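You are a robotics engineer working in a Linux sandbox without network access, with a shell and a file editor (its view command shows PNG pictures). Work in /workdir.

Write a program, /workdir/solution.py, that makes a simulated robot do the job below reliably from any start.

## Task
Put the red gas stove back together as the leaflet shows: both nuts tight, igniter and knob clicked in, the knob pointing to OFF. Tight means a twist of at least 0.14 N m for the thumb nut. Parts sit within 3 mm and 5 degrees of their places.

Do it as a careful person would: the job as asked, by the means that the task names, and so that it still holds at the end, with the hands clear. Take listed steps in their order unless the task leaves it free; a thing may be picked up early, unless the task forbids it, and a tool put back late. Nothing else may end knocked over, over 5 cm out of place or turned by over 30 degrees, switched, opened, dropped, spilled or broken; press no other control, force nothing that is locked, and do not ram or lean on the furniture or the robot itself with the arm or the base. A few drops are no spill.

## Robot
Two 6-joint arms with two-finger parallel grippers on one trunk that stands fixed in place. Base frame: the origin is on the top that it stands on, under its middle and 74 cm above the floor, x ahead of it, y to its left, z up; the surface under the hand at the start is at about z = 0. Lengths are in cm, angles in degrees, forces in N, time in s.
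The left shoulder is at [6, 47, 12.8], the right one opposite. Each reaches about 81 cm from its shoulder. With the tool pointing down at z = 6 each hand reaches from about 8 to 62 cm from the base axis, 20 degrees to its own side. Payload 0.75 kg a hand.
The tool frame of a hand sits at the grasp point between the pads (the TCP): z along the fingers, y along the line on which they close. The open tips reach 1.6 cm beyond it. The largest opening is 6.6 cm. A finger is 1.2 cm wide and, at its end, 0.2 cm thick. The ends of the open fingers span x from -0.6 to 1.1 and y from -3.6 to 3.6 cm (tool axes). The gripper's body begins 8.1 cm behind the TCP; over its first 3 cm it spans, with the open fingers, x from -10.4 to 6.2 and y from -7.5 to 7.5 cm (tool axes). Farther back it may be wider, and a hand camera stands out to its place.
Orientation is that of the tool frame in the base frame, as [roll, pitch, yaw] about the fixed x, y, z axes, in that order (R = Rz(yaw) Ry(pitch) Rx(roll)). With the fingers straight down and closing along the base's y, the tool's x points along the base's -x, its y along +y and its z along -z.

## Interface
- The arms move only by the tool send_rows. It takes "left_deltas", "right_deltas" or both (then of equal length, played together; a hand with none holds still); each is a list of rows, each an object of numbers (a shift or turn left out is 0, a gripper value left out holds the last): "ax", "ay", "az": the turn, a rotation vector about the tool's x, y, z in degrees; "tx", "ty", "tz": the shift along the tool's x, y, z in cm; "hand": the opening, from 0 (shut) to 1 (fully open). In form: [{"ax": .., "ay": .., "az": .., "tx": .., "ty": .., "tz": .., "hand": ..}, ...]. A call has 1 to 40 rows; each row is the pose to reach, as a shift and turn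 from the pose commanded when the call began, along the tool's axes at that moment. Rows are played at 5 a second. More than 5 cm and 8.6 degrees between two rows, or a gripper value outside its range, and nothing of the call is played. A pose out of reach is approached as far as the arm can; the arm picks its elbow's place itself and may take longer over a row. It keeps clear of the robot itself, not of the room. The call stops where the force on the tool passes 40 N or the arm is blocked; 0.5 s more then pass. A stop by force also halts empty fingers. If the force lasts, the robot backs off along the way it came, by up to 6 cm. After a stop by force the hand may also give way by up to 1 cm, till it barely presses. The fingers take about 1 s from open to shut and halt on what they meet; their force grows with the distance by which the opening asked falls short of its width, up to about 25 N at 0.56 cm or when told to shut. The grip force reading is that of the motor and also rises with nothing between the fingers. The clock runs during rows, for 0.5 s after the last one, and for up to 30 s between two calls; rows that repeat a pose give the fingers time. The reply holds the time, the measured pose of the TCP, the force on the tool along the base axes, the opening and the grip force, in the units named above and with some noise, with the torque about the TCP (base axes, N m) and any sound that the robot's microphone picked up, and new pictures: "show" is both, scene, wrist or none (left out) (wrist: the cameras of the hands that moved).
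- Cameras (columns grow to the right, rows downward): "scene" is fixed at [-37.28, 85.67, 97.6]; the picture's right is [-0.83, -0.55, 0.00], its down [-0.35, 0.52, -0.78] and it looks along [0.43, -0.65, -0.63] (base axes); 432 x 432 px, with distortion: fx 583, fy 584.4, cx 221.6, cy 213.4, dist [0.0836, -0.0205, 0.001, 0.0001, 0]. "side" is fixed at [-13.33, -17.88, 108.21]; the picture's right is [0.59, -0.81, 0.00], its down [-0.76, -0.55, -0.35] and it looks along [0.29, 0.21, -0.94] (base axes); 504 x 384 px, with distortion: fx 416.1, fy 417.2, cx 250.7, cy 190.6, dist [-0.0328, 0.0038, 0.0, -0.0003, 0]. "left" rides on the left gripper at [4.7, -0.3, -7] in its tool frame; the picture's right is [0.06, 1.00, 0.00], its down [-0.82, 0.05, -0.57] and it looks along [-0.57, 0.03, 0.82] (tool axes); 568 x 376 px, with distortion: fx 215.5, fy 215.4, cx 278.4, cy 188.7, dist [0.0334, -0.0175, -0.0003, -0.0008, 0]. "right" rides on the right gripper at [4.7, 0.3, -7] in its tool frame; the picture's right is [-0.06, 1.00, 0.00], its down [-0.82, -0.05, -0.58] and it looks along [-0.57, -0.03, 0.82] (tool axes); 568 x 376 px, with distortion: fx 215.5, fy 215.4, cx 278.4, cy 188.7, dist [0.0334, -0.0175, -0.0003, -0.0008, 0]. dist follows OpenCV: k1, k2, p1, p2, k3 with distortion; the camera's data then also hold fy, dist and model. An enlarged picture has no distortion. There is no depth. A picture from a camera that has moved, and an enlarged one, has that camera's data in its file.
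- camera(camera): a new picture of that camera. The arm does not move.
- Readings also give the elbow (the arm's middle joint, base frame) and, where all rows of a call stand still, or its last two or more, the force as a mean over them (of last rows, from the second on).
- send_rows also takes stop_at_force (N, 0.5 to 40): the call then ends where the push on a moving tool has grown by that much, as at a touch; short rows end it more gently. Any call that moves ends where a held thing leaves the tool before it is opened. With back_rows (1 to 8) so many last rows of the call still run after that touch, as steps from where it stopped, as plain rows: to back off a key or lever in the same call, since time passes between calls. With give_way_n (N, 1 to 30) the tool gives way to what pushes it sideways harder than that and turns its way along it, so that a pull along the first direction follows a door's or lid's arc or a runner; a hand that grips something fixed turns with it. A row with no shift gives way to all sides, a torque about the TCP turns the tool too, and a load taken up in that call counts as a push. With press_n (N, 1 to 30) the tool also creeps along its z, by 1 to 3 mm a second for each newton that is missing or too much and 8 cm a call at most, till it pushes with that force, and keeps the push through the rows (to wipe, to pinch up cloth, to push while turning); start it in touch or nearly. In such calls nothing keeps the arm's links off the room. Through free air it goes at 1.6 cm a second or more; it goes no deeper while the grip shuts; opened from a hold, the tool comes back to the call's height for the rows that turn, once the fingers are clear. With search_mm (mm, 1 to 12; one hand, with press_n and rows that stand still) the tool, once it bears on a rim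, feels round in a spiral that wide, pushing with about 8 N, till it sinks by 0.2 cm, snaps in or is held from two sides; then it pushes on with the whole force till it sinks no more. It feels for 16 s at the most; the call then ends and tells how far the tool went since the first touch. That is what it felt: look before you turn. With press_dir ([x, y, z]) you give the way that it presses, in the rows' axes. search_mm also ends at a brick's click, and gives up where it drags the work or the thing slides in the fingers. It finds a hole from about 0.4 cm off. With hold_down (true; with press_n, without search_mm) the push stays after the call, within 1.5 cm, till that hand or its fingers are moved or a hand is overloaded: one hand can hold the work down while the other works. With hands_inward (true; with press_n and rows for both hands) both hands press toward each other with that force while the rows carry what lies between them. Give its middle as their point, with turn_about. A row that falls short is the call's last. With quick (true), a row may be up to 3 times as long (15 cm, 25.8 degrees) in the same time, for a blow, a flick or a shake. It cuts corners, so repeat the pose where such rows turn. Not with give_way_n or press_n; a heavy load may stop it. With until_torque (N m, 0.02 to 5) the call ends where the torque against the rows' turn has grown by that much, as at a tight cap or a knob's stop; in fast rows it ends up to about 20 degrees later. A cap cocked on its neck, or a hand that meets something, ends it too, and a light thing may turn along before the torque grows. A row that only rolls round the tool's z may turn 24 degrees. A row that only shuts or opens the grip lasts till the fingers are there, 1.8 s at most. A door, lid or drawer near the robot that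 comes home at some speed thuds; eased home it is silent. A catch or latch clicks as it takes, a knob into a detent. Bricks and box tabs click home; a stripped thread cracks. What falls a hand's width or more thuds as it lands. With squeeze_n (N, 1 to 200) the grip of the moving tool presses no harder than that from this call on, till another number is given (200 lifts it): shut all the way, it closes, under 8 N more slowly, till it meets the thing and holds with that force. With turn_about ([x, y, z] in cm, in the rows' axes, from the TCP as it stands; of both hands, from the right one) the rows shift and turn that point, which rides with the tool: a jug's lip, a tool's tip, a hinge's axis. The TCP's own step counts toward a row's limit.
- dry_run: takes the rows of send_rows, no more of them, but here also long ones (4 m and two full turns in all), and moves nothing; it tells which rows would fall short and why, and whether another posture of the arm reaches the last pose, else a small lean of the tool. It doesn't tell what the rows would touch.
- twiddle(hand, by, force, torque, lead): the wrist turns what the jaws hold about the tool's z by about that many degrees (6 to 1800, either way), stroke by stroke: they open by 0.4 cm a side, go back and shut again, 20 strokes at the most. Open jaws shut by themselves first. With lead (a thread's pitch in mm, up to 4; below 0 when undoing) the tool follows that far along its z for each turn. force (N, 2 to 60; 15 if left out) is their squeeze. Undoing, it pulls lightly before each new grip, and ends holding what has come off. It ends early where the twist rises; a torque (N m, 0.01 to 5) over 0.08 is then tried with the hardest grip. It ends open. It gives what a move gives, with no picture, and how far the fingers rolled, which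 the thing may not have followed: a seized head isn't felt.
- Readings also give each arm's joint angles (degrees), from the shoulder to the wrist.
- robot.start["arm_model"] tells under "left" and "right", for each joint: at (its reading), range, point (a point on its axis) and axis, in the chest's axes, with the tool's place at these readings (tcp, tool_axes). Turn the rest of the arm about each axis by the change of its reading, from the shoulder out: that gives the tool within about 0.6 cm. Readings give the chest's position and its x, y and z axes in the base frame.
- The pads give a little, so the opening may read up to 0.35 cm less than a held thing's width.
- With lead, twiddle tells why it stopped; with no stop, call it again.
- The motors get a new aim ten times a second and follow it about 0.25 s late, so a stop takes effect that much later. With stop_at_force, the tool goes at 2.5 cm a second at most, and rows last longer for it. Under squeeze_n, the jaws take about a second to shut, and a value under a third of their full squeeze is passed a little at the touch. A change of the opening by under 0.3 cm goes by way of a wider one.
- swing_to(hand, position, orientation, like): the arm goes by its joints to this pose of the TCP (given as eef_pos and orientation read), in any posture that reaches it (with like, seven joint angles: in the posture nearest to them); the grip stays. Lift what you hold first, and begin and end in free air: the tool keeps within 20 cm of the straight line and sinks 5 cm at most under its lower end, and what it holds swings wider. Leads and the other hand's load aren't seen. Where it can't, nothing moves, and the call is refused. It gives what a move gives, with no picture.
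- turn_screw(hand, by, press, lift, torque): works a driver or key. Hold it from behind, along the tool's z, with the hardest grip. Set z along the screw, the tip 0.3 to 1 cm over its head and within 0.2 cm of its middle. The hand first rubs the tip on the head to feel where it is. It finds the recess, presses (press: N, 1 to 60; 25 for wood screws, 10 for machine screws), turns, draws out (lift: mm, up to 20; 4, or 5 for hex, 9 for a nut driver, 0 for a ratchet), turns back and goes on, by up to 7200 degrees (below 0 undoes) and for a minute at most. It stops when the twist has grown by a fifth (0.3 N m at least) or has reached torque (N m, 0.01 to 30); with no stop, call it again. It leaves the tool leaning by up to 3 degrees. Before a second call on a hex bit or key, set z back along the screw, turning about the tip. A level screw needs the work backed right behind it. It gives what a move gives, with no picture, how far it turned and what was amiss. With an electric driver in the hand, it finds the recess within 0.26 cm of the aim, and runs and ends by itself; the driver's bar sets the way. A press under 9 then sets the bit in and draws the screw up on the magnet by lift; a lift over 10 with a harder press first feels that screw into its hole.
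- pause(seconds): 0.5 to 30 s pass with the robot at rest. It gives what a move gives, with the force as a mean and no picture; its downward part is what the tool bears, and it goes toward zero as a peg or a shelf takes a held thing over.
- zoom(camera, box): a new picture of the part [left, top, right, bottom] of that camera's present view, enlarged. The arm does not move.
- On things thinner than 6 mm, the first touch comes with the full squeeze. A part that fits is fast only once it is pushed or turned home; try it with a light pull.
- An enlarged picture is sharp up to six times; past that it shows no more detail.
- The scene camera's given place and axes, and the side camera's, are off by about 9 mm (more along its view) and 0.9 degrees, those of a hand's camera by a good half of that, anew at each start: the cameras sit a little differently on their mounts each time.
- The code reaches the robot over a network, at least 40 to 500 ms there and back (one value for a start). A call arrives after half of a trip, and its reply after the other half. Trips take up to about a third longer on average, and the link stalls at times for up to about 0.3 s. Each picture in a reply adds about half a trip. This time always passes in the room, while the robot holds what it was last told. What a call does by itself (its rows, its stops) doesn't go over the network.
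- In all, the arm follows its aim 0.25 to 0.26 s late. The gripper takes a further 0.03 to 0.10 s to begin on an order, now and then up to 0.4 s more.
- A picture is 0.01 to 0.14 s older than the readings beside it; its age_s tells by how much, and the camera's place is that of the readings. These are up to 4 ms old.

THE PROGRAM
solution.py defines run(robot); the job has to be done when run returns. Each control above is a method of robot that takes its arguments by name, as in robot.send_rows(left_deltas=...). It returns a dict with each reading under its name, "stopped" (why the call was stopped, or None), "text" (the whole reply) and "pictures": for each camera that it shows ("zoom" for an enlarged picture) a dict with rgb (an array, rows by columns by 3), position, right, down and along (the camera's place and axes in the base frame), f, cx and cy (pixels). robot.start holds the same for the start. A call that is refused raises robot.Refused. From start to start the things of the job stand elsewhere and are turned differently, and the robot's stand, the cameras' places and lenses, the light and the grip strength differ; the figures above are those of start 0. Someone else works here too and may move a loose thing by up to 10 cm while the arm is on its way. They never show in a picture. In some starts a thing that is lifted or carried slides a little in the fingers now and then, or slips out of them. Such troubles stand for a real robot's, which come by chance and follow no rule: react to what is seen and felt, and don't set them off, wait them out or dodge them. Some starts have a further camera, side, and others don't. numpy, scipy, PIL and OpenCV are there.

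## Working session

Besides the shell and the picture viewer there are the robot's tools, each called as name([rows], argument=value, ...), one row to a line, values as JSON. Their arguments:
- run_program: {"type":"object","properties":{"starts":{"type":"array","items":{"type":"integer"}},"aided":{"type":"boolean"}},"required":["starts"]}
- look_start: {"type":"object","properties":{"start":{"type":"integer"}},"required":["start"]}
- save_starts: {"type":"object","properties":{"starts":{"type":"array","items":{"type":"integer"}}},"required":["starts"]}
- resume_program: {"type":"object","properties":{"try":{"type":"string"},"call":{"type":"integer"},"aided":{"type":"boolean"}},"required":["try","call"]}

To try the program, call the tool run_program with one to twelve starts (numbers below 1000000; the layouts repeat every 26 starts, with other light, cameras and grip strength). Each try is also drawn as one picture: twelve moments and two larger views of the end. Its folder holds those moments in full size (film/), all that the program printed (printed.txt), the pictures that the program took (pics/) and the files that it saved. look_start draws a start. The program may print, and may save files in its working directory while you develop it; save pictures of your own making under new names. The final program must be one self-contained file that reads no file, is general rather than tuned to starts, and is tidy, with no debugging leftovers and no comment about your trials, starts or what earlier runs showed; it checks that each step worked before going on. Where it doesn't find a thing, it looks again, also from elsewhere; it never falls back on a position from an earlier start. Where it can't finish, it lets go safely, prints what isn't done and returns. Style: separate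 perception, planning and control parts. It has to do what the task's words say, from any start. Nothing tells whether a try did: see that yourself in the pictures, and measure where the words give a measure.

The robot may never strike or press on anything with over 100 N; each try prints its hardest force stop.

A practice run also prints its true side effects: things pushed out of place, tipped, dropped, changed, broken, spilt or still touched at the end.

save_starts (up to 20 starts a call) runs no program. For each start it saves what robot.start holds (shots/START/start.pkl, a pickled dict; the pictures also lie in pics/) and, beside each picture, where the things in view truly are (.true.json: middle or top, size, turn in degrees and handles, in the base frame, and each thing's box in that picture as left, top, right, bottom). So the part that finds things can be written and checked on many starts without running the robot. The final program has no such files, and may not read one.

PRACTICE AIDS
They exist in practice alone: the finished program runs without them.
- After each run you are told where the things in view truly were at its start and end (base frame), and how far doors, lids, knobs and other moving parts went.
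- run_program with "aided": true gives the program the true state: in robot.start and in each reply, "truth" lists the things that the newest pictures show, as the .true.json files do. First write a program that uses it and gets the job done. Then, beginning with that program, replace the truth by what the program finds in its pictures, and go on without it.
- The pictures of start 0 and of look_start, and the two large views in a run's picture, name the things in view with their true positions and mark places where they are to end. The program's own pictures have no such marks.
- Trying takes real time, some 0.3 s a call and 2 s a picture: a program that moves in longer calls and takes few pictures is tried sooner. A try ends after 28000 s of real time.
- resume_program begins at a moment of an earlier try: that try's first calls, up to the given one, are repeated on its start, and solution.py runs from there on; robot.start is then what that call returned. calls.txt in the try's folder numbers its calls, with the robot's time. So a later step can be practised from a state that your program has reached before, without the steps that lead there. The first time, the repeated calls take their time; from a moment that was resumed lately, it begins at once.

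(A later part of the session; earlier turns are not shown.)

```bash
cd /workdir && cat src/70_arm.py
```

```text
# ======================================================================================
# Control: one arm
# ======================================================================================

class Arm:
    """Moves one hand to true poses, allowing for its calibration and for the friction in its joints."""

    STIFFNESS = np.radians([43.0, 265.0, 227.0, 10.0, 37.0, 10.4])  # N m per degree
    ROW_SHIFT, ROW_TURN = 4.6, 8.0

    def __init__(self, robot, side):
        self.robot, self.side, self.sign = robot, side, 1 if side == 'left' else -1
        self.nominal, self.chain = (Chain(robot.start['arm_model'][side], np.array(robot.start['chest position']))
                                    for _ in range(2))
        self.offsets = np.zeros(6)
        self.learnt = np.zeros((2, 6))
        self.sounds = []
        self.table = None
        self.note(robot.start)
        self.mount = inverse(self.read) @ View(robot.start['pictures'][side]).frame
        self.command = self.joints.copy()

    def note(self, reply):
        axes = Rotation.from_euler('xyz', reply[self.side + '_orientation'], degrees=True).as_matrix()
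        self.read = pose(reply[self.side + '_eef_pos'], axes)
        self.joints = self.nominal.solve(self.read)
        self.opening = reply[self.side + '_width']
        self.sounds += [line for line in reply['text'].splitlines() if line.startswith('heard')]
        self.reply = reply

    @property
    def frame(self):
        """The true pose of the tool."""
        return self.chain.forward(self.joints + self.offsets)

    def holds(self, kind):
        return abs(self.opening - kind.width) < min(0.27, 0.7 * kind.width)

    def rebase(self, change):
        """Shifts the arm's idea of where it stands, and turns it about the vertical."""
        self.chain.shoulder = apply(change, self.chain.shoulder)
        self.offsets[0] += yaw_of(change)

    def solve(self, tool):
        """The joint readings at which the tool truly has this pose."""
        return self.chain.solve(tool) - self.offsets

    def slopes(self, point):
        return self.chain.slopes(self.joints + self.offsets, point)

    def error(self, goal, point):
        """Where a point of the tool is, less where it would be at the goal."""
        return apply(self.frame, point) - apply(goal, point)

    # ---- friction ----

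    def lags(self, joints):
        """How far each joint comes to rest from its command, after moving up (row 0) or down (row 1)."""
        lean = np.sin(np.radians(joints[1]))
        return self.learnt + [[-0.15, 0.05 + 0.35 * lean, -0.1, -0.08, -0.25, -0.12],
                              [0.15, max(1.25 + 1.9 * lean, 0.2), 0.8, 0.08, 0.25, 0.12]]

    def aim(self, joints, motion):
        """The command that brings the joints here in the course of this motion."""
        up, down = self.lags(joints)
        share = np.clip(motion / 0.04, -1, 1)
        return joints - (up + down) / 2 - share * (up - down) / 2

    def learn(self, goal, motion):
        moved = np.flatnonzero(np.abs(motion) >= 0.04)
        self.learnt[(motion[moved] < 0).astype(int), moved] += 0.25 * np.clip((self.joints - goal)[moved], -0.6, 0.6)
        self.learnt = np.clip(self.learnt, -1.5, 1.5)

    # ---- calls ----

    def rows_to(self, start, end):
        """Joint commands from start to end, as many as the limits of a row ask for."""
        for count in itertools.count(1):
            steps = np.linspace(start, end, count + 1)
            frames = [self.nominal.forward(step) for step in steps]
            moves = np.array([to_vector(inverse(a) @ b) for a, b in zip(frames, frames[1:])])
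            if (np.linalg.norm(moves.reshape(-1, 2, 3), axis=2) <= (self.ROW_SHIFT, self.ROW_TURN)).all():
                return list(steps[1:])

    def play(self, moves, openings=None, **options):
        """Sends poses, given in the frame of the commanded one, as rows."""
        rows = [dict(zip(('tx', 'ty', 'tz', 'ax', 'ay', 'az'), map(float, to_vector(move)))) for move in moves]
        if openings is not None:
            for row, opening in zip(rows, np.broadcast_to(openings, len(rows))):
                row['hand'] = float(np.clip(opening / FULL_OPENING, 0, 1))
        self.note(self.robot.send_rows(**{self.side + '_deltas': rows}, **options))

    def send(self, commands, opening=None, **options):
        """Plays joint commands."""
        steps = [step for a, b in zip([self.command, *commands], commands) for step in self.rows_to(a, b)]
        for first in range(0, len(steps), 40):
            back, part = inverse(self.nominal.forward(self.command)), steps[first:first + 40]
            self.play([back @ self.nominal.forward(step) for step in part], opening, **options)
            self.command = part[-1]
            self.check_run()

    def check_run(self):
        if self.reply['stopped'] or 'out of reach' in self.reply['text']:
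            reason = self.reply['stopped'] or 'out of reach'
            self.take_stock()
            raise Trouble(f'the {self.side} arm stopped: {reason}')

    def take_stock(self):
        """Makes the command a known one again after a call that did not run as sent."""
        if 'commanded pose is now the measured one' in self.reply['text']:
            self.command = self.joints.copy()
        else:
            self.swing(self.aim(self.joints, np.zeros(6)))

    def swing(self, joints):
        """Goes by the joints to an absolute command; rows count from there on."""
        tool = self.nominal.forward(joints)
        angles = Rotation.from_matrix(tool[:3, :3]).as_euler('xyz', degrees=True)
        self.note(self.robot.swing_to(hand=self.side, position=tool[:3, 3].tolist(), orientation=angles.tolist(),
                                      like=[0, 0, 0, 90, 0, 90, 0]))
        self.command = np.array(joints, float)

    # ---- motions ----

    def follow(self, path, opening=None, free=True, hold=1, **options):
        """Runs through joint readings, then eases the command so that nothing creeps on."""
        path = [self.joints, *path]
        commands = [self.aim(b, b - a) for a, b in zip(path, path[1:])]
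        motion = path[-1] - path[-2]
        if len(path) > 2:
            commands.insert(0, self.aim(path[0], path[1] - path[0]))
        self.send(commands + commands[-1:] * hold + [self.aim(path[-1], 0 * motion)], opening, **options)
        if free:
            self.learn(path[-1], motion)

    def line(self, start, end, step):
        """Joint readings along a straight line, about step cm apart."""
        move = to_vector(inverse(start) @ end)
        count = int(max(np.linalg.norm(move[:3]) / step, np.linalg.norm(move[3:]) / 7)) + 1
        return [self.solve(drawn_in(self, blend(start, end, n / count), 12)) for n in range(1, count + 1)]

    def move(self, goal, step=1.0, **options):
        self.follow(self.line(self.frame, goal, step), **options)

    def rise(self, height, step=0.6, **options):
        self.move(raised(self.frame, height), step, free=False, **options)

    def nudged(self, point, move, which):
        """Joint readings that shift a point of the tool as nearly by move as the chosen joints can."""
        result = self.joints.copy()
        result[which] += np.linalg.lstsq(self.slopes(point)[:len(move), which], move, rcond=None)[0]
        return result

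    def settle(self, goal, point, within, heights, tries=5):
        """Corrects the pose till the point is that near its goal across, and between these heights over it.

        Small errors are taken out by the wrist alone, which sticks least.
        """
        for _ in range(tries):
            error = self.error(goal, point)
            aside, askew = np.hypot(*error[:2]), angle_between(goal, self.frame)
            if askew > 1.5 or aside > 0.35 or not heights[0] < error[2] < heights[1]:
                self.follow([self.solve(goal)], hold=2)
            elif aside > within:
                self.follow([self.nudged(point, -error[:2], [3, 4])], hold=2)
            else:
                return

    def land(self, goal, point, within=0.05):
        """From just over the goal, lowers the point onto it by the shoulder alone, which drifts least."""
        for tries_left in range(5, -1, -1):
            error, slope = self.error(goal, point), self.slopes(point)[:, 1]
            miss = error[:2] - slope[:2] * error[2] / slope[2]
            if np.hypot(*miss) < within * (1.75 - 0.15 * tries_left) or not tries_left:
                break
            self.follow([self.nudged(point, -miss, [3, 4])], hold=2)
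        drop = np.eye(6)[1] * (max(error[2], 0) + 0.2) / -slope[2]
        self.follow([self.joints + drop * share for share in (0.35, 0.7, 1)], free=False)

    def give(self, point):
        """The turn of each joint, in degrees, that one newton of downward push at this point takes."""
        return -self.slopes(point)[2] / 100 / np.radians(1) / self.STIFFNESS

    def sink(self, goal, point):
        """Lowers the point in gentle steps till it is at the goal's height or is held up; tells how high it is then."""
        longest = np.clip(-8 * self.slopes(point)[2] @ self.give(point), 0.3, 0.7)
        height, stalls = self.error(goal, point)[2], 0
        while height > 0.04 and stalls < 2:
            step = min(height + 0.15, longest)
            self.move(raised(self.frame, -step), 0.25, free=False)
            before, height = height, self.error(goal, point)[2]
            stalls += before - height < 0.3 * step
        return height

    def press(self, force, point):
        """Bears down with about this force for a moment."""
        base, push = self.aim(self.joints, np.array([0, 1, 1, 0, 0, 0])), force * self.give(point)
        self.send([base + share * push for share in (0.3, 0.65, 1, 1, 1)] + [base])

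    def grip(self, opening, **options):
        self.send([self.command] * 2, opening, **options)

    def roll(self, angle, opening, **options):
        """Sets the fingers, then rolls the wrist alone; tells whether the twist has stopped it."""
        self.play([turn(z=angle * share / 3) for share in (0, 1, 2, 3, 3)], opening, **options)
        self.command = self.command + angle * np.eye(6)[5]
        if 'the torque grew' in (self.reply['stopped'] or ''):
            self.take_stock()
            return True
        self.check_run()
        return False

    # ---- camera ----

    def view(self, picture, joints=None, opening=None):
        """A picture as a view, taken here and now or else at these readings."""
        tool = self.frame if joints is None else self.chain.forward(joints + self.offsets)
        return View(picture, tool @ self.mount, [(finger_solids(opening or self.opening), tool)], self.table)

    def look(self):
        """The picture that came with the last move, else a new one."""
        if self.side not in (self.reply.get('pictures') or ()):
            self.reply = dict(self.reply, pictures=self.robot.camera(camera=self.side)['pictures'])
        return self.view(self.reply['pictures'][self.side])

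    def zoom(self, points):
        """An enlarged view of these points and their surroundings."""
        whole = self.view(self.robot.start['pictures'][self.side])
        pixels = np.clip(whole.project(points), 0, whole.size)
        low, high = pixels.min(0), pixels.max(0)
        share = np.clip(((high - low + 30) / whole.size).max() * 1.15, 1 / 4.5, 1)
        if share > 0.7:
            return self.look()
        half = share * whole.size / 2
        middle = np.clip((low + high) / 2, half, whole.size - half)
        window = [int(value) for value in np.r_[middle - half, middle + half]]
        return self.view(self.robot.zoom(camera=self.side, box=window)['pictures']['zoom'])
```

```bash
cd /workdir && cat src/80_skills.py src/90_job.py
```

```text
# ======================================================================================
# Control: looking round, taking and putting
# ======================================================================================

class Fitter:
    """Both arms at work on the scene."""

    def __init__(self, robot):
        self.arms = [Arm(robot, side) for side in ('left', 'right')]
        self.scene = Scene([arm.chain.shoulder for arm in self.arms])
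        self.sight = Sight(self.scene)
        self.album = []

    # ---- going about ----

    def load(self, arm):
        return next((thing for thing in self.scene.things if thing.holder is arm), None)

    def go(self, arm, goal, **options):
        thing = self.load(arm)
        points = apply(thing.local, thing.kind.skin) if thing else None
        arm.follow(plan_way(arm, drawn_in(arm, goal), self.scene.obstacles(thing), points), **options)

    def park(self, arm):
        goal = outpost(arm, arm.sign * 15, 25, 22)
        if distance(arm.frame[:3, 3], goal[:3, 3]) > 3:
            self.go(arm, goal)

    def call_up(self, arm):
        """Gets the other arm out of this one's way."""
        for other in self.arms:
            if other is not arm:
                self.park(other)

    # ---- looking round ----

    def snap(self, arm):
        """Adds the picture that came with the last move to the album."""
        self.album.append((arm, arm.joints.copy(), arm.reply['pictures'][arm.side]))

    def views(self, first=0):
        return [arm.view(picture, joints, FULL_OPENING) for arm, joints, picture in self.album[first:]]

    def pan(self, arm, bearings, radius, height, lean):
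        """Takes pictures round the arm's stand; bearings count outward."""
        for bearing in bearings:
            goal = outpost(arm, arm.sign * bearing, radius, height, lean)
            self.go(arm, backed_off(arm, goal, self.scene.obstacles()), opening=FULL_OPENING, show='wrist')
            self.snap(arm)

    def survey(self):
        """Draws both hands in and takes the first pictures."""
        for arm in self.arms:
            arm.swing(arm.solve(outpost(arm, arm.joints[0], 16, 28, -10)))
        for arm in self.arms:
            self.pan(arm, *PANS[0])
            arm.table = table_tone([picture for owner, _, picture in self.album if owner is arm])

    def calibrate(self, arm, stove):
        """Calibrates an arm on views of the stove; gives the stove's pose as this arm sees it."""
        self.call_up(arm)
        guess, sightings = stove.frame, []
        offset = guess[:3, 3] - arm.chain.shoulder
        pictures = [picture for owner, _, picture in self.album if owner is arm]
        arm.mount = find_fingers(pictures, arm.mount, FULL_OPENING)[0]
        for back, height, lean, roll in CALIBRATION_POSES:
            goal = outpost(arm, heading(offset), np.hypot(*offset[:2]) - back, height, lean, roll)
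            self.go(arm, backed_off(arm, goal, self.scene.obstacles()), show='wrist')
            self.snap(arm)
            pictures.append(self.album[-1][2])
            view = arm.look()
            fit = spot_stove(view, guess)
            if fit.support > 0.5:
                sightings.append((arm.joints.copy(), inverse(view.frame) @ fit.frame, fit))
                guess = shift(z=-fit.frame[2, 3]) @ levelled(fit.frame)
            if len(sightings) == 4:
                mount, finger_fit = find_fingers(pictures, arm.mount, FULL_OPENING)
                arm.offsets, arm.mount, guess, _ = calibrate(arm.chain, mount, finger_fit, sightings, guess)
                return levelled(guess)
        raise Trouble(f'the {arm.side} camera does not make out the stove')

    def take_bearings(self):
        """Finds the stove and the leaflet, and calibrates both arms so that they agree on where the stove is."""
        stove, leaflet = Thing(CASE, np.eye(4)), Thing(LEAFLET, np.eye(4))
        views = self.views()
        for thing, middle, half in ((stove, (32, 0), (34, 40)), (leaflet, (52, 0), (24, 40))):
            self.sight.search(views, thing, middle, half, least=0)
            self.scene.things.append(thing)
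        seen = [self.calibrate(arm, stove) for arm in self.arms]
        stove.put(blend(*seen, 0.5))
        for arm, frame in zip(self.arms, seen):
            arm.rebase(stove.frame @ inverse(frame))
        self.sight.search(self.views(), leaflet, (52, 0), (24, 40), least=0)

    def find_parts(self):
        """Finds the loose parts, the rack with the prongs and the board with the igniter."""
        views = self.views()
        for kind in (PLATE, RACK, BOARD, BODY, RING, CAP, KNOB, NUT, NUT):
            thing = Thing(kind, np.eye(4))
            contents = {RACK: [Thing(PRONG, place, thing) for place in PRONGS_IN_RACK],
                        BOARD: [Thing(IGNITER, IGNITER_IN_BOARD, thing)]}.get(kind, [])
            self.scene.things += [thing, *contents]
            if not self.sight.search(views, thing, least=0.15):
                self.hunt(thing)

    def hunt(self, thing):
        """Looks for a thing all over the table, in ever wider rings."""
        first = len(self.album)
        for pan in PANS[::-1]:
            for arm in sorted(self.arms, key=lambda arm: arm is not nearest(self.arms, thing.frame)):
                if self.load(arm) is None:
                    self.call_up(arm)
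                    self.pan(arm, *pan)
                    if self.sight.search(self.views(first), thing):
                        return
        if not self.sight.search(self.views(first), thing, least=0.1):
            raise DeadEnd(f'the {thing.kind.name} is nowhere to be seen')

    # ---- taking ----

    def hover(self, arm, thing, grasp):
        """Brings the open hand over a thing."""
        goal, gape = thing.frame @ grasp, thing.kind.gape
        height = headroom(apply(goal, finger_points(thing.kind.width / 2)), self.scene.bodies(), 1.5)
        self.go(arm, raised(goal, height), opening=gape, show='wrist')

    def check_on(self, arm, thing):
        """Corrects the pose of a thing under the hand; tells whether it is there."""
        view, root = arm.look(), thing.root
        found = self.track_root(view, root)
        if found and thing is not root:
            found = self.sight.track(view, thing, 0.1, 0.1, 0.3, 2, reach=4)
        if found and thing.kind is KNOB:
            self.sight.read_pointer(view, thing)
        return found

    def track_root(self, view, thing):
        """Corrects the pose of a thing that stands on the table; tells whether it is there."""
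        if thing.kind is not CASE:
            return self.sight.track(view, thing, 0.6, 0.15, 0.3, 8, step=0.6, least=0.5)
        before = thing.local
        thing.put(levelled(before))
        found = self.sight.track(view, thing, 0.4, 0.2, 0.5, 1, reach=12, step=0.5, least=0.45)
        if not found:
            thing.put(before)
        return found

    def look_round(self, arm, thing):
        """Looks for a thing near where it was last seen, from higher up."""
        root, place, first = thing.root, thing.root.middle, len(self.album)
        arm = min(self.arms, key=lambda other: (self.load(other) is not None, other is not arm))
        offset = place - arm.chain.shoulder
        self.call_up(arm)
        for back, height, lean, roll in SEARCH_POSES:
            goal = outpost(arm, heading(offset), max(np.hypot(*offset[:2]) - back, 15), height, lean, roll)
            self.go(arm, backed_off(arm, goal, self.scene.obstacles()), opening=FULL_OPENING, show='wrist')
            self.snap(arm)
            if self.sight.search(self.views(first), root, place[:2], np.full(2, 14 + root.kind.size), least=0.33):
                return
        self.hunt(root)

    def take(self, thing, move):
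        """Grasps a thing as planned and lifts it; gives False if it turns out to lie otherwise."""
        arm, kind = move.arm, thing.kind
        self.call_up(arm)
        thing.put(move.source, thing.holder)
        self.hover(arm, thing, move.grasp)
        if not self.check_on(arm, thing):
            self.sight.refuted.append((thing.root.kind, thing.root.frame))
            self.look_round(arm, thing)
            return False
        if distance(thing.frame[:3, 3], move.source[:3, 3]) > 1.5 or angle_between(thing.frame, move.source) > 15:
            return False
        arm.move(thing.frame @ move.grasp, 0.8)
        for _ in range(2):
            arm.settle(thing.frame @ move.grasp, kind.pad, 0.07, (-0.15, 0.15))
            self.sight.track(self.close_up(arm, thing), thing, 0.15, 0.05, 0.3, 3, least=0.3)
            error = arm.error(thing.frame @ move.grasp, kind.pad)
            if np.hypot(*error[:2]) < 0.13 and abs(error[2]) < 0.2:
                break
        arm.grip(0)
        if not arm.holds(kind):
            self.let_go(arm, kind)
            raise Trouble(f'the fingers did not close on the {kind.name}')
        thing.put(thing.frame, arm)
        thing.local[1, 3] += (thing.kind.pad - apply(thing.local, apply(move.grasp, kind.pad)))[1]
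        arm.rise(headroom(apply(thing.frame, kind.skin), self.scene.bodies(thing), 1.0) + 0.5, 0.4)
        return True

    def close_up(self, arm, thing, *points):
        return arm.zoom(np.vstack([apply(thing.frame, thing.kind.skin), *points]))

    def let_go(self, arm, kind):
        arm.grip(kind.gape)
        tool = arm.frame
        height = headroom(apply(tool, finger_points(arm.opening)), self.scene.bodies(), 1.5)
        arm.rise(max(height, 3), show='wrist')

    # ---- putting ----

    def approach(self, arm, thing, seat):
        """Brings the held thing over its seat; gives the seat, turned as it suits the arm, and whether it is seen."""
        kind, grasp = thing.kind, inverse(thing.local)
        frame = best_seating(arm, kind, seat, grasp, self.scene.obstacles(thing))[1]
        seat = replace(seat, local=seat.local @ inverse(seat.frame) @ frame)
        height = headroom(apply(frame, kind.skin), self.scene.bodies(thing), 1.8)
        self.call_up(arm)
        self.go(arm, raised(frame, max(height, seat.depth + 2.5)) @ grasp, show='wrist')
        return seat, self.sight_seat(arm, thing, seat)

    def put(self, arm, thing, seat):
        """Lowers the held thing into its seat, and keeps hold of it."""
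        turned, seen = self.approach(arm, thing, seat)
        if not seen:
            self.look_round(arm, seat.holder)
            turned, _ = self.approach(arm, thing, seat)

        def goal(height, peck):
            return turned.frame @ shift(*np.multiply(peck, seat.peck), height) @ inverse(thing.local)

        arm.sounds.clear()
        for peck in PECKS:
            arm.move(goal(seat.depth + 0.45, peck), 0.8, show='wrist')
            self.sight_seat(arm, thing, seat)
            foot = thing.local[:3, 3]
            arm.settle(goal(seat.depth + 0.45, peck), foot, 0.2, (-0.2, 0.3))
            arm.land(goal(max(seat.depth - 0.3, 0), peck), foot)
            if self.push_home(arm, goal(0, peck), foot, seat):
                return
            arm.rise(0.4)
        raise Trouble(f'the {thing.kind.name} does not go into its place')

    @staticmethod
    def push_home(arm, goal, foot, seat):
        """Sinks the foot of a held thing to the goal; presses harder only on what is in its guide and has to click."""
        height = arm.sink(goal, foot)
        for force in (5, 10, 14, 20):
            if 'heard: snap' in arm.sounds if seat.clicks else height < 0.15:
                return True
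            if force > 5 and not (seat.clicks and height < seat.depth - 0.25):
                break
            arm.press(force, foot)
            height = arm.error(goal, foot)[2]
        return 'heard: snap' in arm.sounds if seat.clicks else height < max(0.4 * seat.depth, 0.2)

    def sight_seat(self, arm, thing, seat):
        """Measures the held thing and its seat anew; tells whether the seat was seen."""
        if not arm.holds(thing.kind):
            raise Trouble(f'the {thing.kind.name} is no longer in the hand')
        view = arm.look()
        seen = seat.holder is None or self.track_root(view, seat.holder.root)
        if seen and seat.holder and seat.holder.kind is PLATE:
            self.sight.track(view, seat.holder, 0.05, 0.03, 0.1, 0.4, least=0.55, reach=4)
        if not self.sight.track_held(self.close_up(arm, thing, seat.frame[:3, 3]), thing):
            raise Trouble(f'the {thing.kind.name} does not lie in the hand as it should')
        return seen

    def screw_down(self, arm, nut, seat):
        """Turns a nut, stroke by stroke, till it has twice in a row resisted with the twist of a tight one."""
        start, wrist, gape = inverse(seat.frame) @ arm.frame, arm.joints[5], nut.kind.width + 0.65
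        start[:2, 3] -= apply(start, nut.kind.pad)[:2]
        turned = resisted = 0
        for stroke in range(MOST_STROKES):
            angle = STROKE / 2 if resisted else STROKE
            resisted = resisted + 1 if arm.roll(angle, 0, until_torque=TIGHT) else 0
            turned += 0 if resisted else angle
            nut.put(seat.frame @ shift(z=-min(PITCH * turned / 360, seat.thread)), seat.holder)
            if resisted == 2:
                arm.roll(wrist + STROKE / 2 - arm.command[5], gape)
                return
            check = stroke % 4 == 0 or resisted or not arm.holds(nut.kind)
            arm.roll(wrist - arm.command[5], gape, show='wrist' if check else 'none')
            if check:
                self.track_root(arm.look(), nut.root)
                off, askew = self.sight.misfit(self.close_up(arm, nut), nut)
                if turned < 360 and (off > 0.5 or askew > 12):
                    raise Trouble('the nut has come off its stud')
                arm.settle(nut.frame @ start, nut.kind.pad, 0.08, (-0.2, 0.2), tries=3)
        raise DeadEnd('a nut does not get tight')

    def release(self, arm, thing, seat):
        """Lets go of a thing in its seat; tells whether it is seen to sit there."""
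        spin = yaw_of(inverse(seat.frame) @ thing.frame)
        thing.put(seat.frame @ shift(z=-seat.thread) @ turn(z=spin), seat.holder)
        self.let_go(arm, thing.kind)
        if seat.holder is None:
            return self.check_on(arm, thing)
        self.track_root(arm.look(), thing.root)
        view = self.close_up(arm, thing)
        off, askew = self.sight.misfit(view, thing)
        self.sight.track(view, thing, 0.1, 0.02, 0.3, 2, reach=4)
        return off < 0.6 and askew < 9

    def bring(self, thing, seat, spare_seats=()):
        """Moves a thing to its seat, by way of a stop if need be; gives the arm, which still holds it there."""
        for _ in range(8):
            move = plan_step(self.scene, self.arms, thing, seat, spare_seats)
            if move is None:
                raise Trouble(f'no way to move the {thing.kind.name}')
            if self.take(thing, move):
                self.put(move.arm, thing, move.seat)
                if move.seat is seat:
                    return move.arm
                self.release(move.arm, thing, move.seat)
        raise Trouble(f'the {thing.kind.name} keeps getting away')

    def recover(self, thing, home):
        """After trouble: empties the hand, and finds out where the thing is."""
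        arm = thing.holder
        if arm not in self.arms:
            arm = nearest(self.arms, thing.frame)
        elif arm.holds(thing.kind):
            arm.rise(headroom(apply(thing.frame, thing.kind.skin), self.scene.bodies(thing), 1.0) + 0.5)
            seat = table_stops(self.scene, thing, [arm])[0] if thing.kind.stands else home
            self.put(arm, thing, seat)
            self.release(arm, thing, seat)
            return
        else:
            thing.put(shift(*thing.middle[:2]))
            self.let_go(arm, thing.kind)
        self.look_round(arm, thing)

    def install(self, thing, seat, spare_seats=()):
        """Fits a thing in its seat, and tries again where that goes wrong."""
        home = Seat(thing.holder, thing.local.copy(), 1.1)
        for attempt in range(5):
            try:
                if attempt:
                    self.recover(thing, home)
                arm = self.bring(thing, seat, spare_seats)
                if seat.thread:
                    self.screw_down(arm, thing, seat)
                if self.release(arm, thing, seat) or seat.thread:
                    return
                raise Trouble(f'the {thing.kind.name} does not sit right')
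            except Trouble as trouble:
                print(f'Trouble: {trouble}.')
                if seat.thread and thing.holder is seat.holder:
                    raise DeadEnd('nut')
        raise DeadEnd(f'the {thing.kind.name} could not be fitted')


# ======================================================================================
# The job
# ======================================================================================

STEPS = ['igniter', 'burner body', 'first nut', 'second nut', 'drip plate', 'flame ring', 'burner cap',
         'first prong', 'second prong', 'third prong', 'fourth prong', 'knob']


def leaflet_steps(scene, arms):
    """Yields (thing, seat, spare seats) in the order of the leaflet."""
    stove, body, plate, ring = (scene.one(kind) for kind in (CASE, BODY, PLATE, RING))
    yield scene.one(IGNITER), Seat(stove, shift(*SOCKET, SOCKET_TOP - 1.0), 1.0, clicks=True), ()
    yield body, Seat(stove, shift(z=BRACKET), 0.94), ()

    studs = [Seat(stove, shift(*stud, STUD_TOP - 0.15), 0.15, thread=0.5, lean=0) for stud in STUDS]
    for nut, stud in best_pairing(scene, arms, scene.all(NUT), studs):
        yield nut, stud, ()

    yield plate, Seat(stove, shift(z=LEDGE), 0.6, (0.15, 0.15)), ()
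    yield ring, Seat(body, shift(z=4.22), 0.6, (0.12, 0.12)), ()
    yield scene.one(CAP), Seat(ring, shift(z=1.14), 0.6, (0.12, 0.12)), ()

    shoulder = nearest(arms, scene.one(RACK).frame).chain.shoulder
    slots = sorted((Seat(plate, slot @ shift(z=PLATE_TOP), 1.22, (0.17, 0.1)) for slot in SLOTS),
                   key=lambda slot: -distance(slot.frame[:3, 3], shoulder))
    for number, prong in enumerate(scene.all(PRONG)):
        yield prong, slots[number], slots[number + 1:]

    yield scene.one(KNOB), Seat(stove, shift(*SHAFT, RIM + 0.1) @ turn(z=-90), 1.05, clicks=True), ()


def run(robot):
    fitter, left_to_do = Fitter(robot), list(STEPS)
    try:
        fitter.survey()
        fitter.take_bearings()
        fitter.find_parts()
        for step in leaflet_steps(fitter.scene, fitter.arms):
            fitter.install(*step)
            left_to_do.pop(0)
    except (Trouble, DeadEnd, robot.Refused) as trouble:
        print(f'Giving up: {trouble}. Not fitted: {", ".join(left_to_do)}.')
    else:
        print('The stove is put together.')
    for arm in fitter.arms:
        fitter.park(arm)
```

```bash
cd /workdir && cat exp/harness.py exp/aid.py exp/watch.py exp/j2.py; cat dev/lib.py dev/u.py dev/ed.py dev/w.sh dev/p1.py
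```

```text
# ---- development harness ----
import pickle, time, base64, zlib
np.set_printoptions(precision=2, suppress=True, linewidth=200)
class Logged:
    def __init__(s, robot):
        s._r = robot; s.start = robot.start; s.Refused = robot.Refused; s.log = []; s.tag = ''; s.n = 0; s.state = {}
    def __getattr__(s, name):
        def call(**k):
            r = getattr(s._r, name)(**k); s.n += 1
            s.state.update({a: b for a, b in r.items() if a not in ('pictures', 'truth', 'text')})
            s.log.append(dict(name=name, tag=s.tag, args=k, r=r, state=dict(s.state)))
            return r
        return call
    def save(s): pickle.dump(s.log, open('log.pkl', 'wb'))
def down(p, az=0, tilt=0): return pose(p) @ turn(z=az) @ turn(y=180 - tilt)
def dump(name, fit, scale=1):
    for k, t in enumerate(fit.traces):
        im = t.view.rgb.copy(); uv = t.view.project(apply(fit.frame, t.points)); w = t.match(fit.frame, 1.5)[1]
        for p, q in zip(uv, w): cv2.circle(im, tuple(int(round(c * 16)) for c in p), 12, (0, 255, 0) if q > .15 else (255, 0, 255), -1, cv2.LINE_AA, 4)
        cv2.imwrite(f'fit_{name}_{k}.png', im[:, :, ::-1])
NAMES={'red stove case':CASE,'burner body':BODY,'drip plate':PLATE,'flame ring':RING,'burner cap':CAP,'pan prong':PRONG,'igniter':IGNITER,'stove knob':KNOB,'thumb nut':NUT,'prong rack':RACK,'parts board':BOARD,'leaflet':LEAFLET}
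def true_frame(t):
    k=NAMES[t['name']];F=shift(*t['centre'][:2])@turn(z=t['yaw'])
    if k is CASE: return F@shift(-4.7)
    if k is LEAFLET: return F@turn(z=90)@shift(-9.65)
    if k is BOARD: return F@shift(6)
    if k is RACK: return F@turn(z=90)@shift(-1)
    if k is KNOB: return F@turn(z=-90)
    if k is PRONG: return F@turn(z=180)@shift(-2,0,1.2)
    if k is IGNITER: return F@shift(z=.8)
    if k is NUT and t['tilt']>45: return F@NUT.lying[0]
    return F


# ---- development watch: logs fits, compares with truth ----
import sys, traceback
LOG=open('dev.txt','w');CUR={};NF=[0];FITS=[]
def log(*a): print('%4d %5.0f'%(CUR['R'].n,CUR['R'].state.get('time_s',0)),*a,file=LOG,flush=True)
def v2s(v): return '['+' '.join('%.2f'%x for x in v[:3])+'|'+' '.join('%.1f'%x for x in v[3:])+']'
def short(t): return t.kind.name.split()[-1]
def keep(name,fit,thing,start,others):
    NF[0]+=1
    for k,t in enumerate(fit.traces[:1]):
        im=t.view.rgb.copy(); uv=t.view.project(apply(fit.frame,t.points)); w=t.match(fit.frame,1.5)[1]
        for p,q in zip(uv,w): cv2.circle(im,tuple(int(round(c*16)) for c in p),12,(0,255,0) if q>.15 else (255,0,255),-1,cv2.LINE_AA,4)
        cv2.imwrite(f'fit_{NF[0]:03d}_{name}.jpg',im[:,:,::-1],[1,92])
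        v=t.view;FITS.append(dict(n=NF[0],name=name,call=CUR['R'].n,rgb=v.rgb,focal=v.focal,centre=v.centre,lens=v.lens,frame=v.frame,fingers=[(distance(f[0].corners[:4].mean(0),f[2].corners[:4].mean(0))-.17,T) for f,T in v.fingers],start=start,fit=fit.frame,support=fit.support,things=[(o.kind.name,o.frame,o is thing,o.rides_on(thing)) for o in CUR['F'].scene.things]))
    return NF[0]
_fit=Sight.fit
def fit_(s,view,thing,*a,**k):
    st=thing.frame;f=_fit(s,view,thing,*a,**k);n=keep(short(thing)+'_held'*isinstance(thing.holder,Arm),f,thing,st,None)
    log('  fit',n,short(thing),'%.2f/%d'%(f.support,f.points),v2s(np.r_[f.frame[:3,3]-st[:3,3],rotation_vector(f.frame[:3,:3]@st[:3,:3].T)]),'z %.2f'%(f.frame[2,3]-(thing.root.frame[2,3] if thing.root is not thing else 0)));return f
Sight.fit=fit_
_th=Sight.track_held
def th_(s,view,thing,*a,**k):
    l0=thing.local.copy();ok=_th(s,view,thing,*a,**k);p=apply(inverse(l0),thing.kind.pad)
    log('  held',short(thing),ok,v2s(np.r_[apply(thing.local,p)-thing.kind.pad,rotation_vector(thing.local[:3,:3]@l0[:3,:3].T)]));return ok
Sight.track_held=th_
_riv=Sight.rivals
def riv_(s,views,thing,*a,**k):
    r=_riv(s,views,thing,*a,**k);log('  rivals',short(thing),len(views),' '.join('%.2f(%.0f,%.0f,%.0f)'%(q,*f[:2,3],yaw_of(f)) for q,f in r[:4]));return r
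Sight.rivals=riv_
def watch(cls,name,before=None,after=None):
    old=getattr(cls,name)
    def new(s,*a,**k):
        if before: log(name,before(s,*a,**k))
        r=old(s,*a,**k)
        if after: log('  '+name,after(s,r,*a,**k))
        return r
    setattr(cls,name,new)
def e2s(a,goal,pt): return '[%.2f %.2f %.2f]'%tuple(a.error(goal,pt))
def snd(a): return ' '.join(l for l in a.reply['text'].splitlines() if l.startswith('heard'))
def lean_of(T): return 180-tilt_of(T)
watch(Fitter,'take',lambda s,t,m:f'{short(t)} {m.arm.side} lean {lean_of(m.grasp):.0f} cost {m.cost:.1f} to {short(m.seat.holder) if m.seat.holder else "table"}',lambda s,r,t,m:f'{r} width {m.arm.opening}')
watch(Fitter,'put',lambda s,a,t,seat:f'{short(t)} {a.side}',lambda s,r,a,t,seat:f'{a.sounds[-2:]}')
watch(Fitter,'release',None,lambda s,r,a,t,seat:f'{short(t)} {r} {v2s(to_vector(inverse(seat.frame)@t.frame))} TRUE {true_rel(t)}')
TR={}
def true_rel(t):
    T=[x for e in CUR['R'].log[-4:] for x in e['r'].get('truth') or ()];st=[x for x in T if x['name']=='red stove case']
    if st: TR['stove']=true_frame(st[-1])
    c=[x for x in T if NAMES.get(x['name']) is t.kind]
    if not c or 'stove' not in TR: return '-'
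    mine=apply(inverse(CUR['F'].scene.one(CASE).frame),t.middle);x=min(c[::-1],key=lambda x:distance(apply(inverse(TR['stove']),x['centre']),mine))
    return '%s foot %.1f yaw %.0f tilt %s'%(apply(inverse(TR['stove']),x['centre']).round(1),x['foot_top_z'][0],wrap(x['yaw']-yaw_of(TR['stove'])),x['tilt'])
watch(Sight,'misfit',None,lambda s,r,v,t:'%s %.2f %.1f'%(short(t),*r))
watch(Fitter,'recover',lambda s,t,h:f'{short(t)} TRUE {true_rel(t)}')
_ap=Fitter.approach
def ap_(s,arm,t,seat):
    r=_ap(s,arm,t,seat)
    if t.kind is KNOB and seat.holder: CUR['R'].tag='keep_shaft';arm.zoom(apply(seat.frame,grid((-1,1),(-1,1),(0,1),2)));CUR['R'].tag=''
    return r
Fitter.approach=ap_
watch(Fitter,'hunt',lambda s,t:short(t))
TW=[]
watch(Arm,'roll',None,lambda s,r,a,*x,**k:'') if 0 else None
_roll=Arm.roll
def roll_(s,angle,*a,**k):
    r=_roll(s,angle,*a,**k)
    if 'until_torque' in k: TW.append('%.2f%s'%(s.reply[s.side+'_wrist_torque'][2],'!'*r)+('(w%.2f)'%s.opening)*(not s.holds(NUT)))
    return r
Arm.roll=roll_
def tw_(*a):
    t=' '.join(TW);TW.clear();return t
watch(Fitter,'screw_down',None,tw_)
_note=Arm.note
def note_(s,r):
    _note(s,r)
    if 'R' in CUR and r.get('stopped') and 'torque grew' not in r['stopped'] or 'heard' in r['text']: log('  !!',s.side,r.get('stopped'),extra_text(r)[:200],'w',s.opening,'at',s.frame[:3,3].round(1))
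Arm.note=note_
_T=Trouble
class Trouble(_T):
    def __init__(s,m): super().__init__(m);log('TROUBLE',m,tw_())
watch(Fitter,'look_round',lambda s,a,t:short(t))
watch(Fitter,'calibrate',None,lambda s,r,a,st:f'{a.side} off {a.offsets.round(1)} {v2s(to_vector(r))}')
watch(Arm,'settle',None,lambda s,r,g,p,*a,**k:e2s(s,g,p))
watch(Arm,'land',None,lambda s,r,g,p,*a,**k:e2s(s,g,p)+snd(s))
watch(Arm,'sink',None,lambda s,r,g,p:e2s(s,g,p)+snd(s)+str(s.reply[s.side+'_ft_force']))
watch(Arm,'press',None,lambda s,r,f,p:f'{f} z {apply(s.frame,p)[2]:.2f} {snd(s)}')
_sp=spot_stove
def spot_stove(view,guess):
    f=_sp(view,guess);log('  spot %.2f'%f.support,v2s(to_vector(inverse(guess)@f.frame)));return f
def extra_text(r): return ' | '.join(l for l in r['text'].splitlines() if not l.startswith(('left_','right_','chest','time_s')) and 'joints allow' not in l)
def finish(R):
    for e in R.log:
        for p in (e['r'].get('pictures') or {}).values():
            if not e['tag'].startswith('keep'): p.pop('rgb',None) if e['r'] is not R.start else None
    R.save();pickle.dump(FITS,open('fits.pkl','wb'))
def check_truth(F,R):
    T={}
    for r in [R.start]+[e['r'] for e in R.log]:
        for t in r.get('truth') or (): T[(t['name'],round(t['centre'][0]),round(t['centre'][1]))]=t
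    T=[(NAMES[t['name']],true_frame(t)) for t in T.values() if t['name'] in NAMES]
    st=[f for k,f in T if k is CASE]
    if not st: return
    fix=F.scene.one(CASE).frame@inverse(st[0]);txt='stove '+v2s(to_vector(inverse(st[0])@F.scene.one(CASE).frame))
    for t in F.scene.things:
        if t.holder is None and t.kind is not CASE:
            c=[fix@f for k,f in T if k is t.kind]
            if not c: continue
            f=min(c,key=lambda f:distance(f[:2,3],t.frame[:2,3]));d=distance(f[:2,3],t.frame[:2,3]);a=wrap(yaw_of(f)-yaw_of(t.frame),t.kind.period or 1e-3)
            txt+=f' {short(t)} {d:.1f}/{a:.0f}'
            if d>2.5 or abs(a)>15 and t.kind is not KNOB: txt+='!!';print('WRONG',short(t))
    log(txt)
_run=run
_fi=Fitter.__init__
def fi_(s,r): CUR['F']=s;_fi(s,r)
Fitter.__init__=fi_
_fp=Fitter.find_parts
def fp_(s): _fp(s);check_truth(s,CUR['R']);CUR['R'].tag=''
Fitter.find_parts=fp_
for n in ('look_round','hunt'):
    def mk(old):
        def new(s,*a):
            R=CUR['R'];R.tag='keep_'+old.__name__
            try:
                R.camera(camera='scene');return old(s,*a)
            finally: R.tag=''
        return new
    setattr(Fitter,n,mk(getattr(Fitter,n)))
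def run(robot):
    R=Logged(robot);CUR['R']=R;R.tag='keep'
    try: _run(R)
    except Exception as e:
        log(traceback.format_exc());print('FAILED',repr(e))
    finally: finish(R)
import glob,sys,os
from u import *
for f in sorted(glob.glob('/workdir/src/*.py')): exec(compile(open(f).read(),f,'exec'),globals())
def draw(fit_or_traces,frame=None,scale=1):
    out=[]
    trs=fit_or_traces.traces if hasattr(fit_or_traces,'traces') else fit_or_traces
    frame=fit_or_traces.frame if frame is None else frame
    for t in trs:
        im=cv2.resize(t.view.rgb,None,fx=scale,fy=scale,interpolation=cv2.INTER_CUBIC) if scale!=1 else t.view.rgb.copy()
        uv=t.view.project(apply(frame,t.points));w=t.match(frame,1.5)[1] if hasattr(t,'merit') else np.ones(len(uv))
        for p,k in zip(uv,w):
            cv2.circle(im,tuple(int(round(((c+.5)*scale-.5)*16)) for c in p),16 if scale>1 else 12,(0,255,0) if k>.15 else (255,0,255),-1,cv2.LINE_AA,4)
        out.append(im)
    return out
def rd(run,n):
    import json
    p=json.load(open(rundir(run)+f'/pics/{n}.json'));p={k:np.array(v) if isinstance(v,list) else v for k,v in p.items()};p['rgb']=cv2.imread(rundir(run)+f'/pics/{n}.png')[:,:,::-1].copy();return p
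def tool_of(state,h): return pose(state[h+'_eef_pos'],Rotation.from_euler('xyz',state[h+'_orientation'],degrees=True).as_matrix())
def raw_points(solids,eye,step): return np.concatenate([p[2] for s in solids if s.traced for p in s.outline(eye,step)])
def measure(make,D,free,views,frames,others,spread=(3,3,3,6,6,6),rounds=(6,4,3,2),sig=None,verbose=True,group=None):
    """joint fit of dimensions (names in free) and one pose per view"""
    D=dict(D);D0=dict(D);frames=[f.copy() for f in frames];f0=[f.copy() for f in frames];n=len(free);sig=sig or {}
    for reach in rounds:
        S=make(D);N=n+6*len(views);H=np.zeros((N,N));g=np.zeros(N);trs=[];Js=[]
        Sp=[(make({**D,k:D[k]+1e-3}),make({**D,k:D[k]-1e-3})) for k in free]
        for i,v in enumerate(views):
            t=Trace(v,S,frames[i],others[i]);t.search(frames[i],reach);eye=apply(inverse(frames[i]),v.frame[:3,3]);base=raw_points(S,eye,t.step);J=np.zeros((len(t.points),N));P0=t.points
            for j in range(n):
                for sg,s in zip((1,-1),Sp[j]):
                    q=raw_points(s,eye,t.step)
                    if len(q)==len(base) and np.abs(q-base).max()<.02:
                        t.points=q[t.index];J[:,j]=t.position(frames[i])/1e-3*sg;break
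            t.points=P0
            for j in range(6): J[:,n+6*i+j]=t.position(frames[i]@from_vector(np.eye(6)[j]*.01))/.01
            trs.append(t);Js.append(J)
        x=np.zeros(N);pr=np.r_[[1/sig.get(k,.5)**2 for k in free],np.tile(1/np.array(spread,float)**2,len(views))]
        x0=np.r_[[D0[k]-D[k] for k in free],np.concatenate([to_vector(inverse(a)@b) for a,b in zip(frames,f0)])]
        for width in np.geomspace(reach,max(reach/3,.7),6):
            H=np.diag(pr);g=pr*(x0-x);res=[]
            for t,J in zip(trs,Js):
                gaps=t.offsets-(J@x)[:,None];w=t.merit/(1+(gaps/width)**2)**2;b=w.argmax(1);r=np.arange(len(b));w=w[r,b];gp=np.where(w>0,gaps[r,b],0)
                H=H+(J.T*w)@J;g=g+(J.T*w)@gp;res.append(gp[w>.15])
            x=x+np.linalg.solve(H,g)
        for j,k in enumerate(free): D[k]+=x[j]
        frames=[f@from_vector(x[n+6*i:n+6*i+6]) for i,f in enumerate(frames)]
    sd=np.sqrt(np.diag(np.linalg.inv(H)))
    if verbose: print(' '.join(f'{k}={D[k]:.3f}({sd[j]:.3f})' for j,k in enumerate(free)),'| rms %.2f'%np.concatenate(res).std())
    S=make(D);fits=[fit_pose([v],S,f,spread,o,2) for v,f,o in zip(views,frames,others)]
    return D,fits
def measure2(make,D,free,views,frames,others,group=None,spread=(3,3,3,6,6,6),rounds=(6,4,3,2),sig=None):
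    """like measure, but make(D,i) per view and poses shared by group (a common correction in the body's frame)"""
    D=dict(D);D0=dict(D);group=list(range(len(views))) if group is None else group;G=max(group)+1;f0=[f.copy() for f in frames];n=len(free);sig=sig or {};X=np.zeros((G,6))
    spread=np.broadcast_to(np.array(spread,float),(G,6))
    for reach in rounds:
        frames=[f@from_vector(X[g]) for f,g in zip(f0,group)];N=n+6*G;trs=[];Js=[]
        for i,v in enumerate(views):
            S=make(D,i);t=Trace(v,S,frames[i],others[i]);t.search(frames[i],reach);eye=apply(inverse(frames[i]),v.frame[:3,3]);base=raw_points(S,eye,t.step);J=np.zeros((len(t.points),N));P0=t.points
            for j,k in enumerate(free):
                for sg in (1,-1):
                    q=raw_points(make({**D,k:D[k]+sg*1e-3},i),eye,t.step)
                    if len(q)==len(base) and np.abs(q-base).max()<.02:
                        t.points=q[t.index];J[:,j]=t.position(frames[i])/1e-3*sg;break
            t.points=P0
            for j in range(6): J[:,n+6*group[i]+j]=t.position(f0[i]@from_vector(X[group[i]]+np.eye(6)[j]*.01))/.01
            trs.append(t);Js.append(J)
        x=np.zeros(N);pr=np.r_[[1/sig.get(k,.5)**2 for k in free],1/spread.ravel()**2];x0=np.r_[[D0[k]-D[k] for k in free],-X.ravel()]
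        for width in np.geomspace(reach,max(reach/3,.7),6):
            H=np.diag(pr);g=pr*(x0-x);res=[];sup=[]
            for t,J in zip(trs,Js):
                gaps=t.offsets-(J@x)[:,None];w=t.merit/(1+(gaps/width)**2)**2;b=w.argmax(1);r=np.arange(len(b));w=w[r,b];gp=np.where(w>0,gaps[r,b],0)
                H=H+(J.T*w)@J;g=g+(J.T*w)@gp;res.append(gp[w>.15]);sup.append((w>.15).mean())
            x=x+np.linalg.solve(H,g)
        for j,k in enumerate(free): D[k]+=x[j]
        X+=x[n:].reshape(G,6)
    sd=np.sqrt(np.diag(np.linalg.inv(H)));frames=[f@from_vector(X[g]) for f,g in zip(f0,group)]
    print(' '.join(f'{k}={D[k]:.3f}({sd[j]:.3f})' for j,k in enumerate(free)),'| rms %.2f'%np.concatenate(res).std(),np.round(sup,2))
    fits=[]
    for i,v in enumerate(views):
        t=Trace(v,make(D,i),frames[i],others[i]);t.search(frames[i],2);fits.append(Fit(frames[i],0,0,X[group[i]],[t]))
    return D,fits
exec(open('/workdir/exp/aid.py').read());exec(open('/workdir/exp/layouts.py').read())
ST=pickle.load(open('/workdir/shots/8/start.pkl','rb'))
def chain_of(h): return Chain(ST['arm_model'][h],np.array(ST['chest position']))
def true_things(start): return [Thing(NAMES[t['name']],true_frame(t)) for t in LAYOUTS[start%26][0]]
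def cal_views(d,tags=None,raw=False):
    s=int(d.split('start')[1]);L=pickle.load(open(d+'/log.pkl','rb'));T=true_things(s);stove=[t for t in T if t.kind is CASE][0].frame;C=pickle.load(open(d+'/cal.pkl','rb'));out=[]
    for p in pics(L):
        h=p['kind']
        if tags and p['tag'] not in tags: continue
        off,m,st=C[h];c=chain_of(h);fix=stove@inverse(pose(st[:3,3]*[1,1,0],rotation(yaw_of(st)*UP)));tool=fix@c.forward(c.solve(tool_of(p['state'],h))+off)
        v=View(p,tool@m)
        if raw: v=View(p);tool=tool_of(p['state'],h)
        v.hand=(finger_solids(p['state'][h+'_width']),tool);v.side=h;v.tag=p['tag'];out.append(v)
    return out,T
KINDS={k.name:k for k in NAMES.values()}
def fits_of(run): return pickle.load(open(rundir(run)+'/fits.pkl','rb'))
def view_of(e,scale=1,blur=0):
    rgb=e['rgb'];f=e['focal'];c=e['centre']
    if blur: rgb=cv2.GaussianBlur(rgb,(0,0),blur)
    if scale!=1: rgb=cv2.resize(rgb,None,fx=1/scale,fy=1/scale,interpolation=cv2.INTER_AREA);f=f/scale;c=(c+.5)/scale-.5
    F=e['frame'];return View(dict(rgb=rgb,f=f[0],fy=f[1],cx=c[0],cy=c[1],dist=e['lens'],position=F[:3,3],right=F[:3,0],down=F[:3,1],along=F[:3,2]),F,[(finger_solids(o),T) for o,T in e['fingers']])
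def parts_of(e):
    me=[t for t in e['things'] if t[2]][0];S=KINDS[me[0]].solids+[s.moved(inverse(me[1])@t[1]) for t in e['things'] if t[3] for s in KINDS[t[0]].solids]
    return S,[(KINDS[t[0]].solids,t[1]) for t in e['things'] if not t[2] and not t[3]]
def replay(run,side,first=0,last=10**9):
    """(call, start joints, commands, end joints, entry, synced) from the rows sent"""
    L=load(run);st=[e for e in L if e['r'].get('chest position') is not None][0]['r'];c=chain_of(side)
    for e in L[:0]: pass
    cmd=None;q=None;sync=False
    for i,e in enumerate(L):
        a,r=e['args'],e['r']
        if side+'_eef_pos' not in r: continue
        new=c.solve(tool_of(r,side));cmds=[]
        if e['name']=='swing_to' and a['hand']==side:
            cmd=pose(a['position'],Rotation.from_euler('xyz',a['orientation'],degrees=True).as_matrix());sync=True;cmds=[c.solve(cmd)]
        elif e['name']=='send_rows' and side+'_deltas' in a:
            F=[cmd@from_vector([w[k] for k in ('tx','ty','tz','ax','ay','az')]) for w in a[side+'_deltas']];cmds=[c.solve(f) for f in F];cmd=F[-1]
            if r.get('stopped') or 'out of reach' in r['text']: sync=False;cmd=tool_of(r,side)
        if cmds and q is not None and first<=i+1<=last: yield i+1,q,np.array(cmds),new,e,sync
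        if cmds or q is None: q=new
import pickle,glob,cv2,numpy as np,os,sys
np.set_printoptions(precision=3,suppress=True,linewidth=200)
def rundir(k=None):
    if isinstance(k,str): return glob.glob("/workdir/runs/*"+k)[0]
    ds=sorted(glob.glob('/workdir/runs/*'),key=lambda d:int(os.path.basename(d).split('_')[0]))
    return ds[-1] if k is None else [d for d in ds if int(os.path.basename(d).split('_')[0])==k][0]
def load(k=None): return pickle.load(open(rundir(k)+'/log.pkl','rb'))
def pics(L,tag=None):
    out=[]
    for e in L:
        for c,p in (e['r'].get('pictures') or {}).items():
            if tag is None or e['tag'].startswith(tag): out.append(dict(p,cam=e['args'].get('camera',c),kind=c,tag=e['tag'],state=e['state']))
    return out
def mont(ims,cols,name='a',scale=1,labels=None):
    h=max(i.shape[0] for i in ims);w=max(i.shape[1] for i in ims);rows=-(-len(ims)//cols)
    M=np.zeros((rows*h,cols*w,3),np.uint8)
    for k,i in enumerate(ims):
        M[k//cols*h:k//cols*h+i.shape[0],k%cols*w:k%cols*w+i.shape[1]]=i if i.ndim==3 else i[...,None]
        if labels: cv2.putText(M,str(labels[k]),(k%cols*w+3,k//cols*h+14),0,.5,(255,0,255),1)
    if scale!=1: M=cv2.resize(M,None,fx=scale,fy=scale,interpolation=cv2.INTER_AREA if scale<1 else cv2.INTER_CUBIC)
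    cv2.imwrite(f'/workdir/view/{name}.png',M[:,:,::-1])
def scatter(sets,size=(300,250),title=''):
    im=np.full((size[1],size[0],3),255,np.uint8);A=np.concatenate([np.array(s).reshape(-1,2) for s in sets]);lo,hi=A.min(0)-1e-3,A.max(0)+1e-3
    f=lambda p:(int(10+(p[0]-lo[0])/(hi[0]-lo[0])*(size[0]-20)),int(size[1]-10-(p[1]-lo[1])/(hi[1]-lo[1])*(size[1]-35)))
    cv2.line(im,f((lo[0],0)),f((hi[0],0)),(200,200,200));cv2.line(im,f((0,lo[1])),f((0,hi[1])),(200,200,200))
    for s,c in zip(sets,[(255,0,0),(0,160,0),(0,0,255),(200,120,0),(150,0,150),(0,150,150)]):
        for p in np.array(s).reshape(-1,2): cv2.circle(im,f(p),2,c,-1)
    cv2.putText(im,'%s x %.2f..%.2f y %.2f..%.2f'%(title,lo[0],hi[0],lo[1],hi[1]),(3,13),0,.42,(0,0,0));cv2.rectangle(im,(0,0),size,(0,0,0));return im
def sub(f,a,b):
    f='/workdir/'+f;s=open(f).read(); assert s.count(a)==1,(f,s.count(a),a); open(f,'w').write(s.replace(a,b))
def between(f,a,b,new):
    """replace from the start of a up to (not including) b; b=None: to the end"""
    f='/workdir/'+f;s=open(f).read(); assert s.count(a)==1,(f,s.count(a),a); i=s.index(a); j=len(s) if b is None else s.index(b,i+1); open(f,'w').write(s[:i]+new+s[j:])
#!/bin/bash
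# w.sh RUN FROM TO [exclude-regex] : lines of dev.txt between two calls
awk -v a=$2 -v b=$3 '$1+0>=a && $1+0<=b' /workdir/runs/*$1/dev.txt | grep -v "${4:-NOTHING}" | cut -c1-${W:-170}
from lib import *
import time,types
from multiprocessing import Pool
class FakeArm:
    def __init__(s,h): s.side=h;s.chain=chain_of(h);s.offsets=np.zeros(6)
def scene_of(s):
    A=[FakeArm('left'),FakeArm('right')];sc=Scene([a.chain.shoulder for a in A]);sc.things=true_things(s);return sc,A
def lean_of(m): return np.degrees(np.arcsin(-m.grasp[2,0]*-1))
def job(s):
    sc,A=scene_of(s);txt='%2d'%s;t0=time.time()
    for t,seat,spare in leaflet_steps(sc,A):
        txt+=' '+t.kind.name.split()[-1][:2]+':'
        for k in range(4):
            m=plan_step(sc,A,t,seat,spare)
            if m is None: txt+='FAIL';break
            txt+='%s%d'%(m.arm.side[0].upper(),round(lean_of(m)))+('(%.0f)'%m.cost if m.cost>5 else '');t.put(m.seat.frame,m.seat.holder)
            if m.seat is seat: break
        t.put(seat.frame,seat.holder)
    return txt+' %.0fs'%(time.time()-t0)
if __name__=='__main__':
    with Pool(2) as p: print('\n'.join(p.map(job,[int(a) for a in sys.argv[1:]] or range(26))))
```

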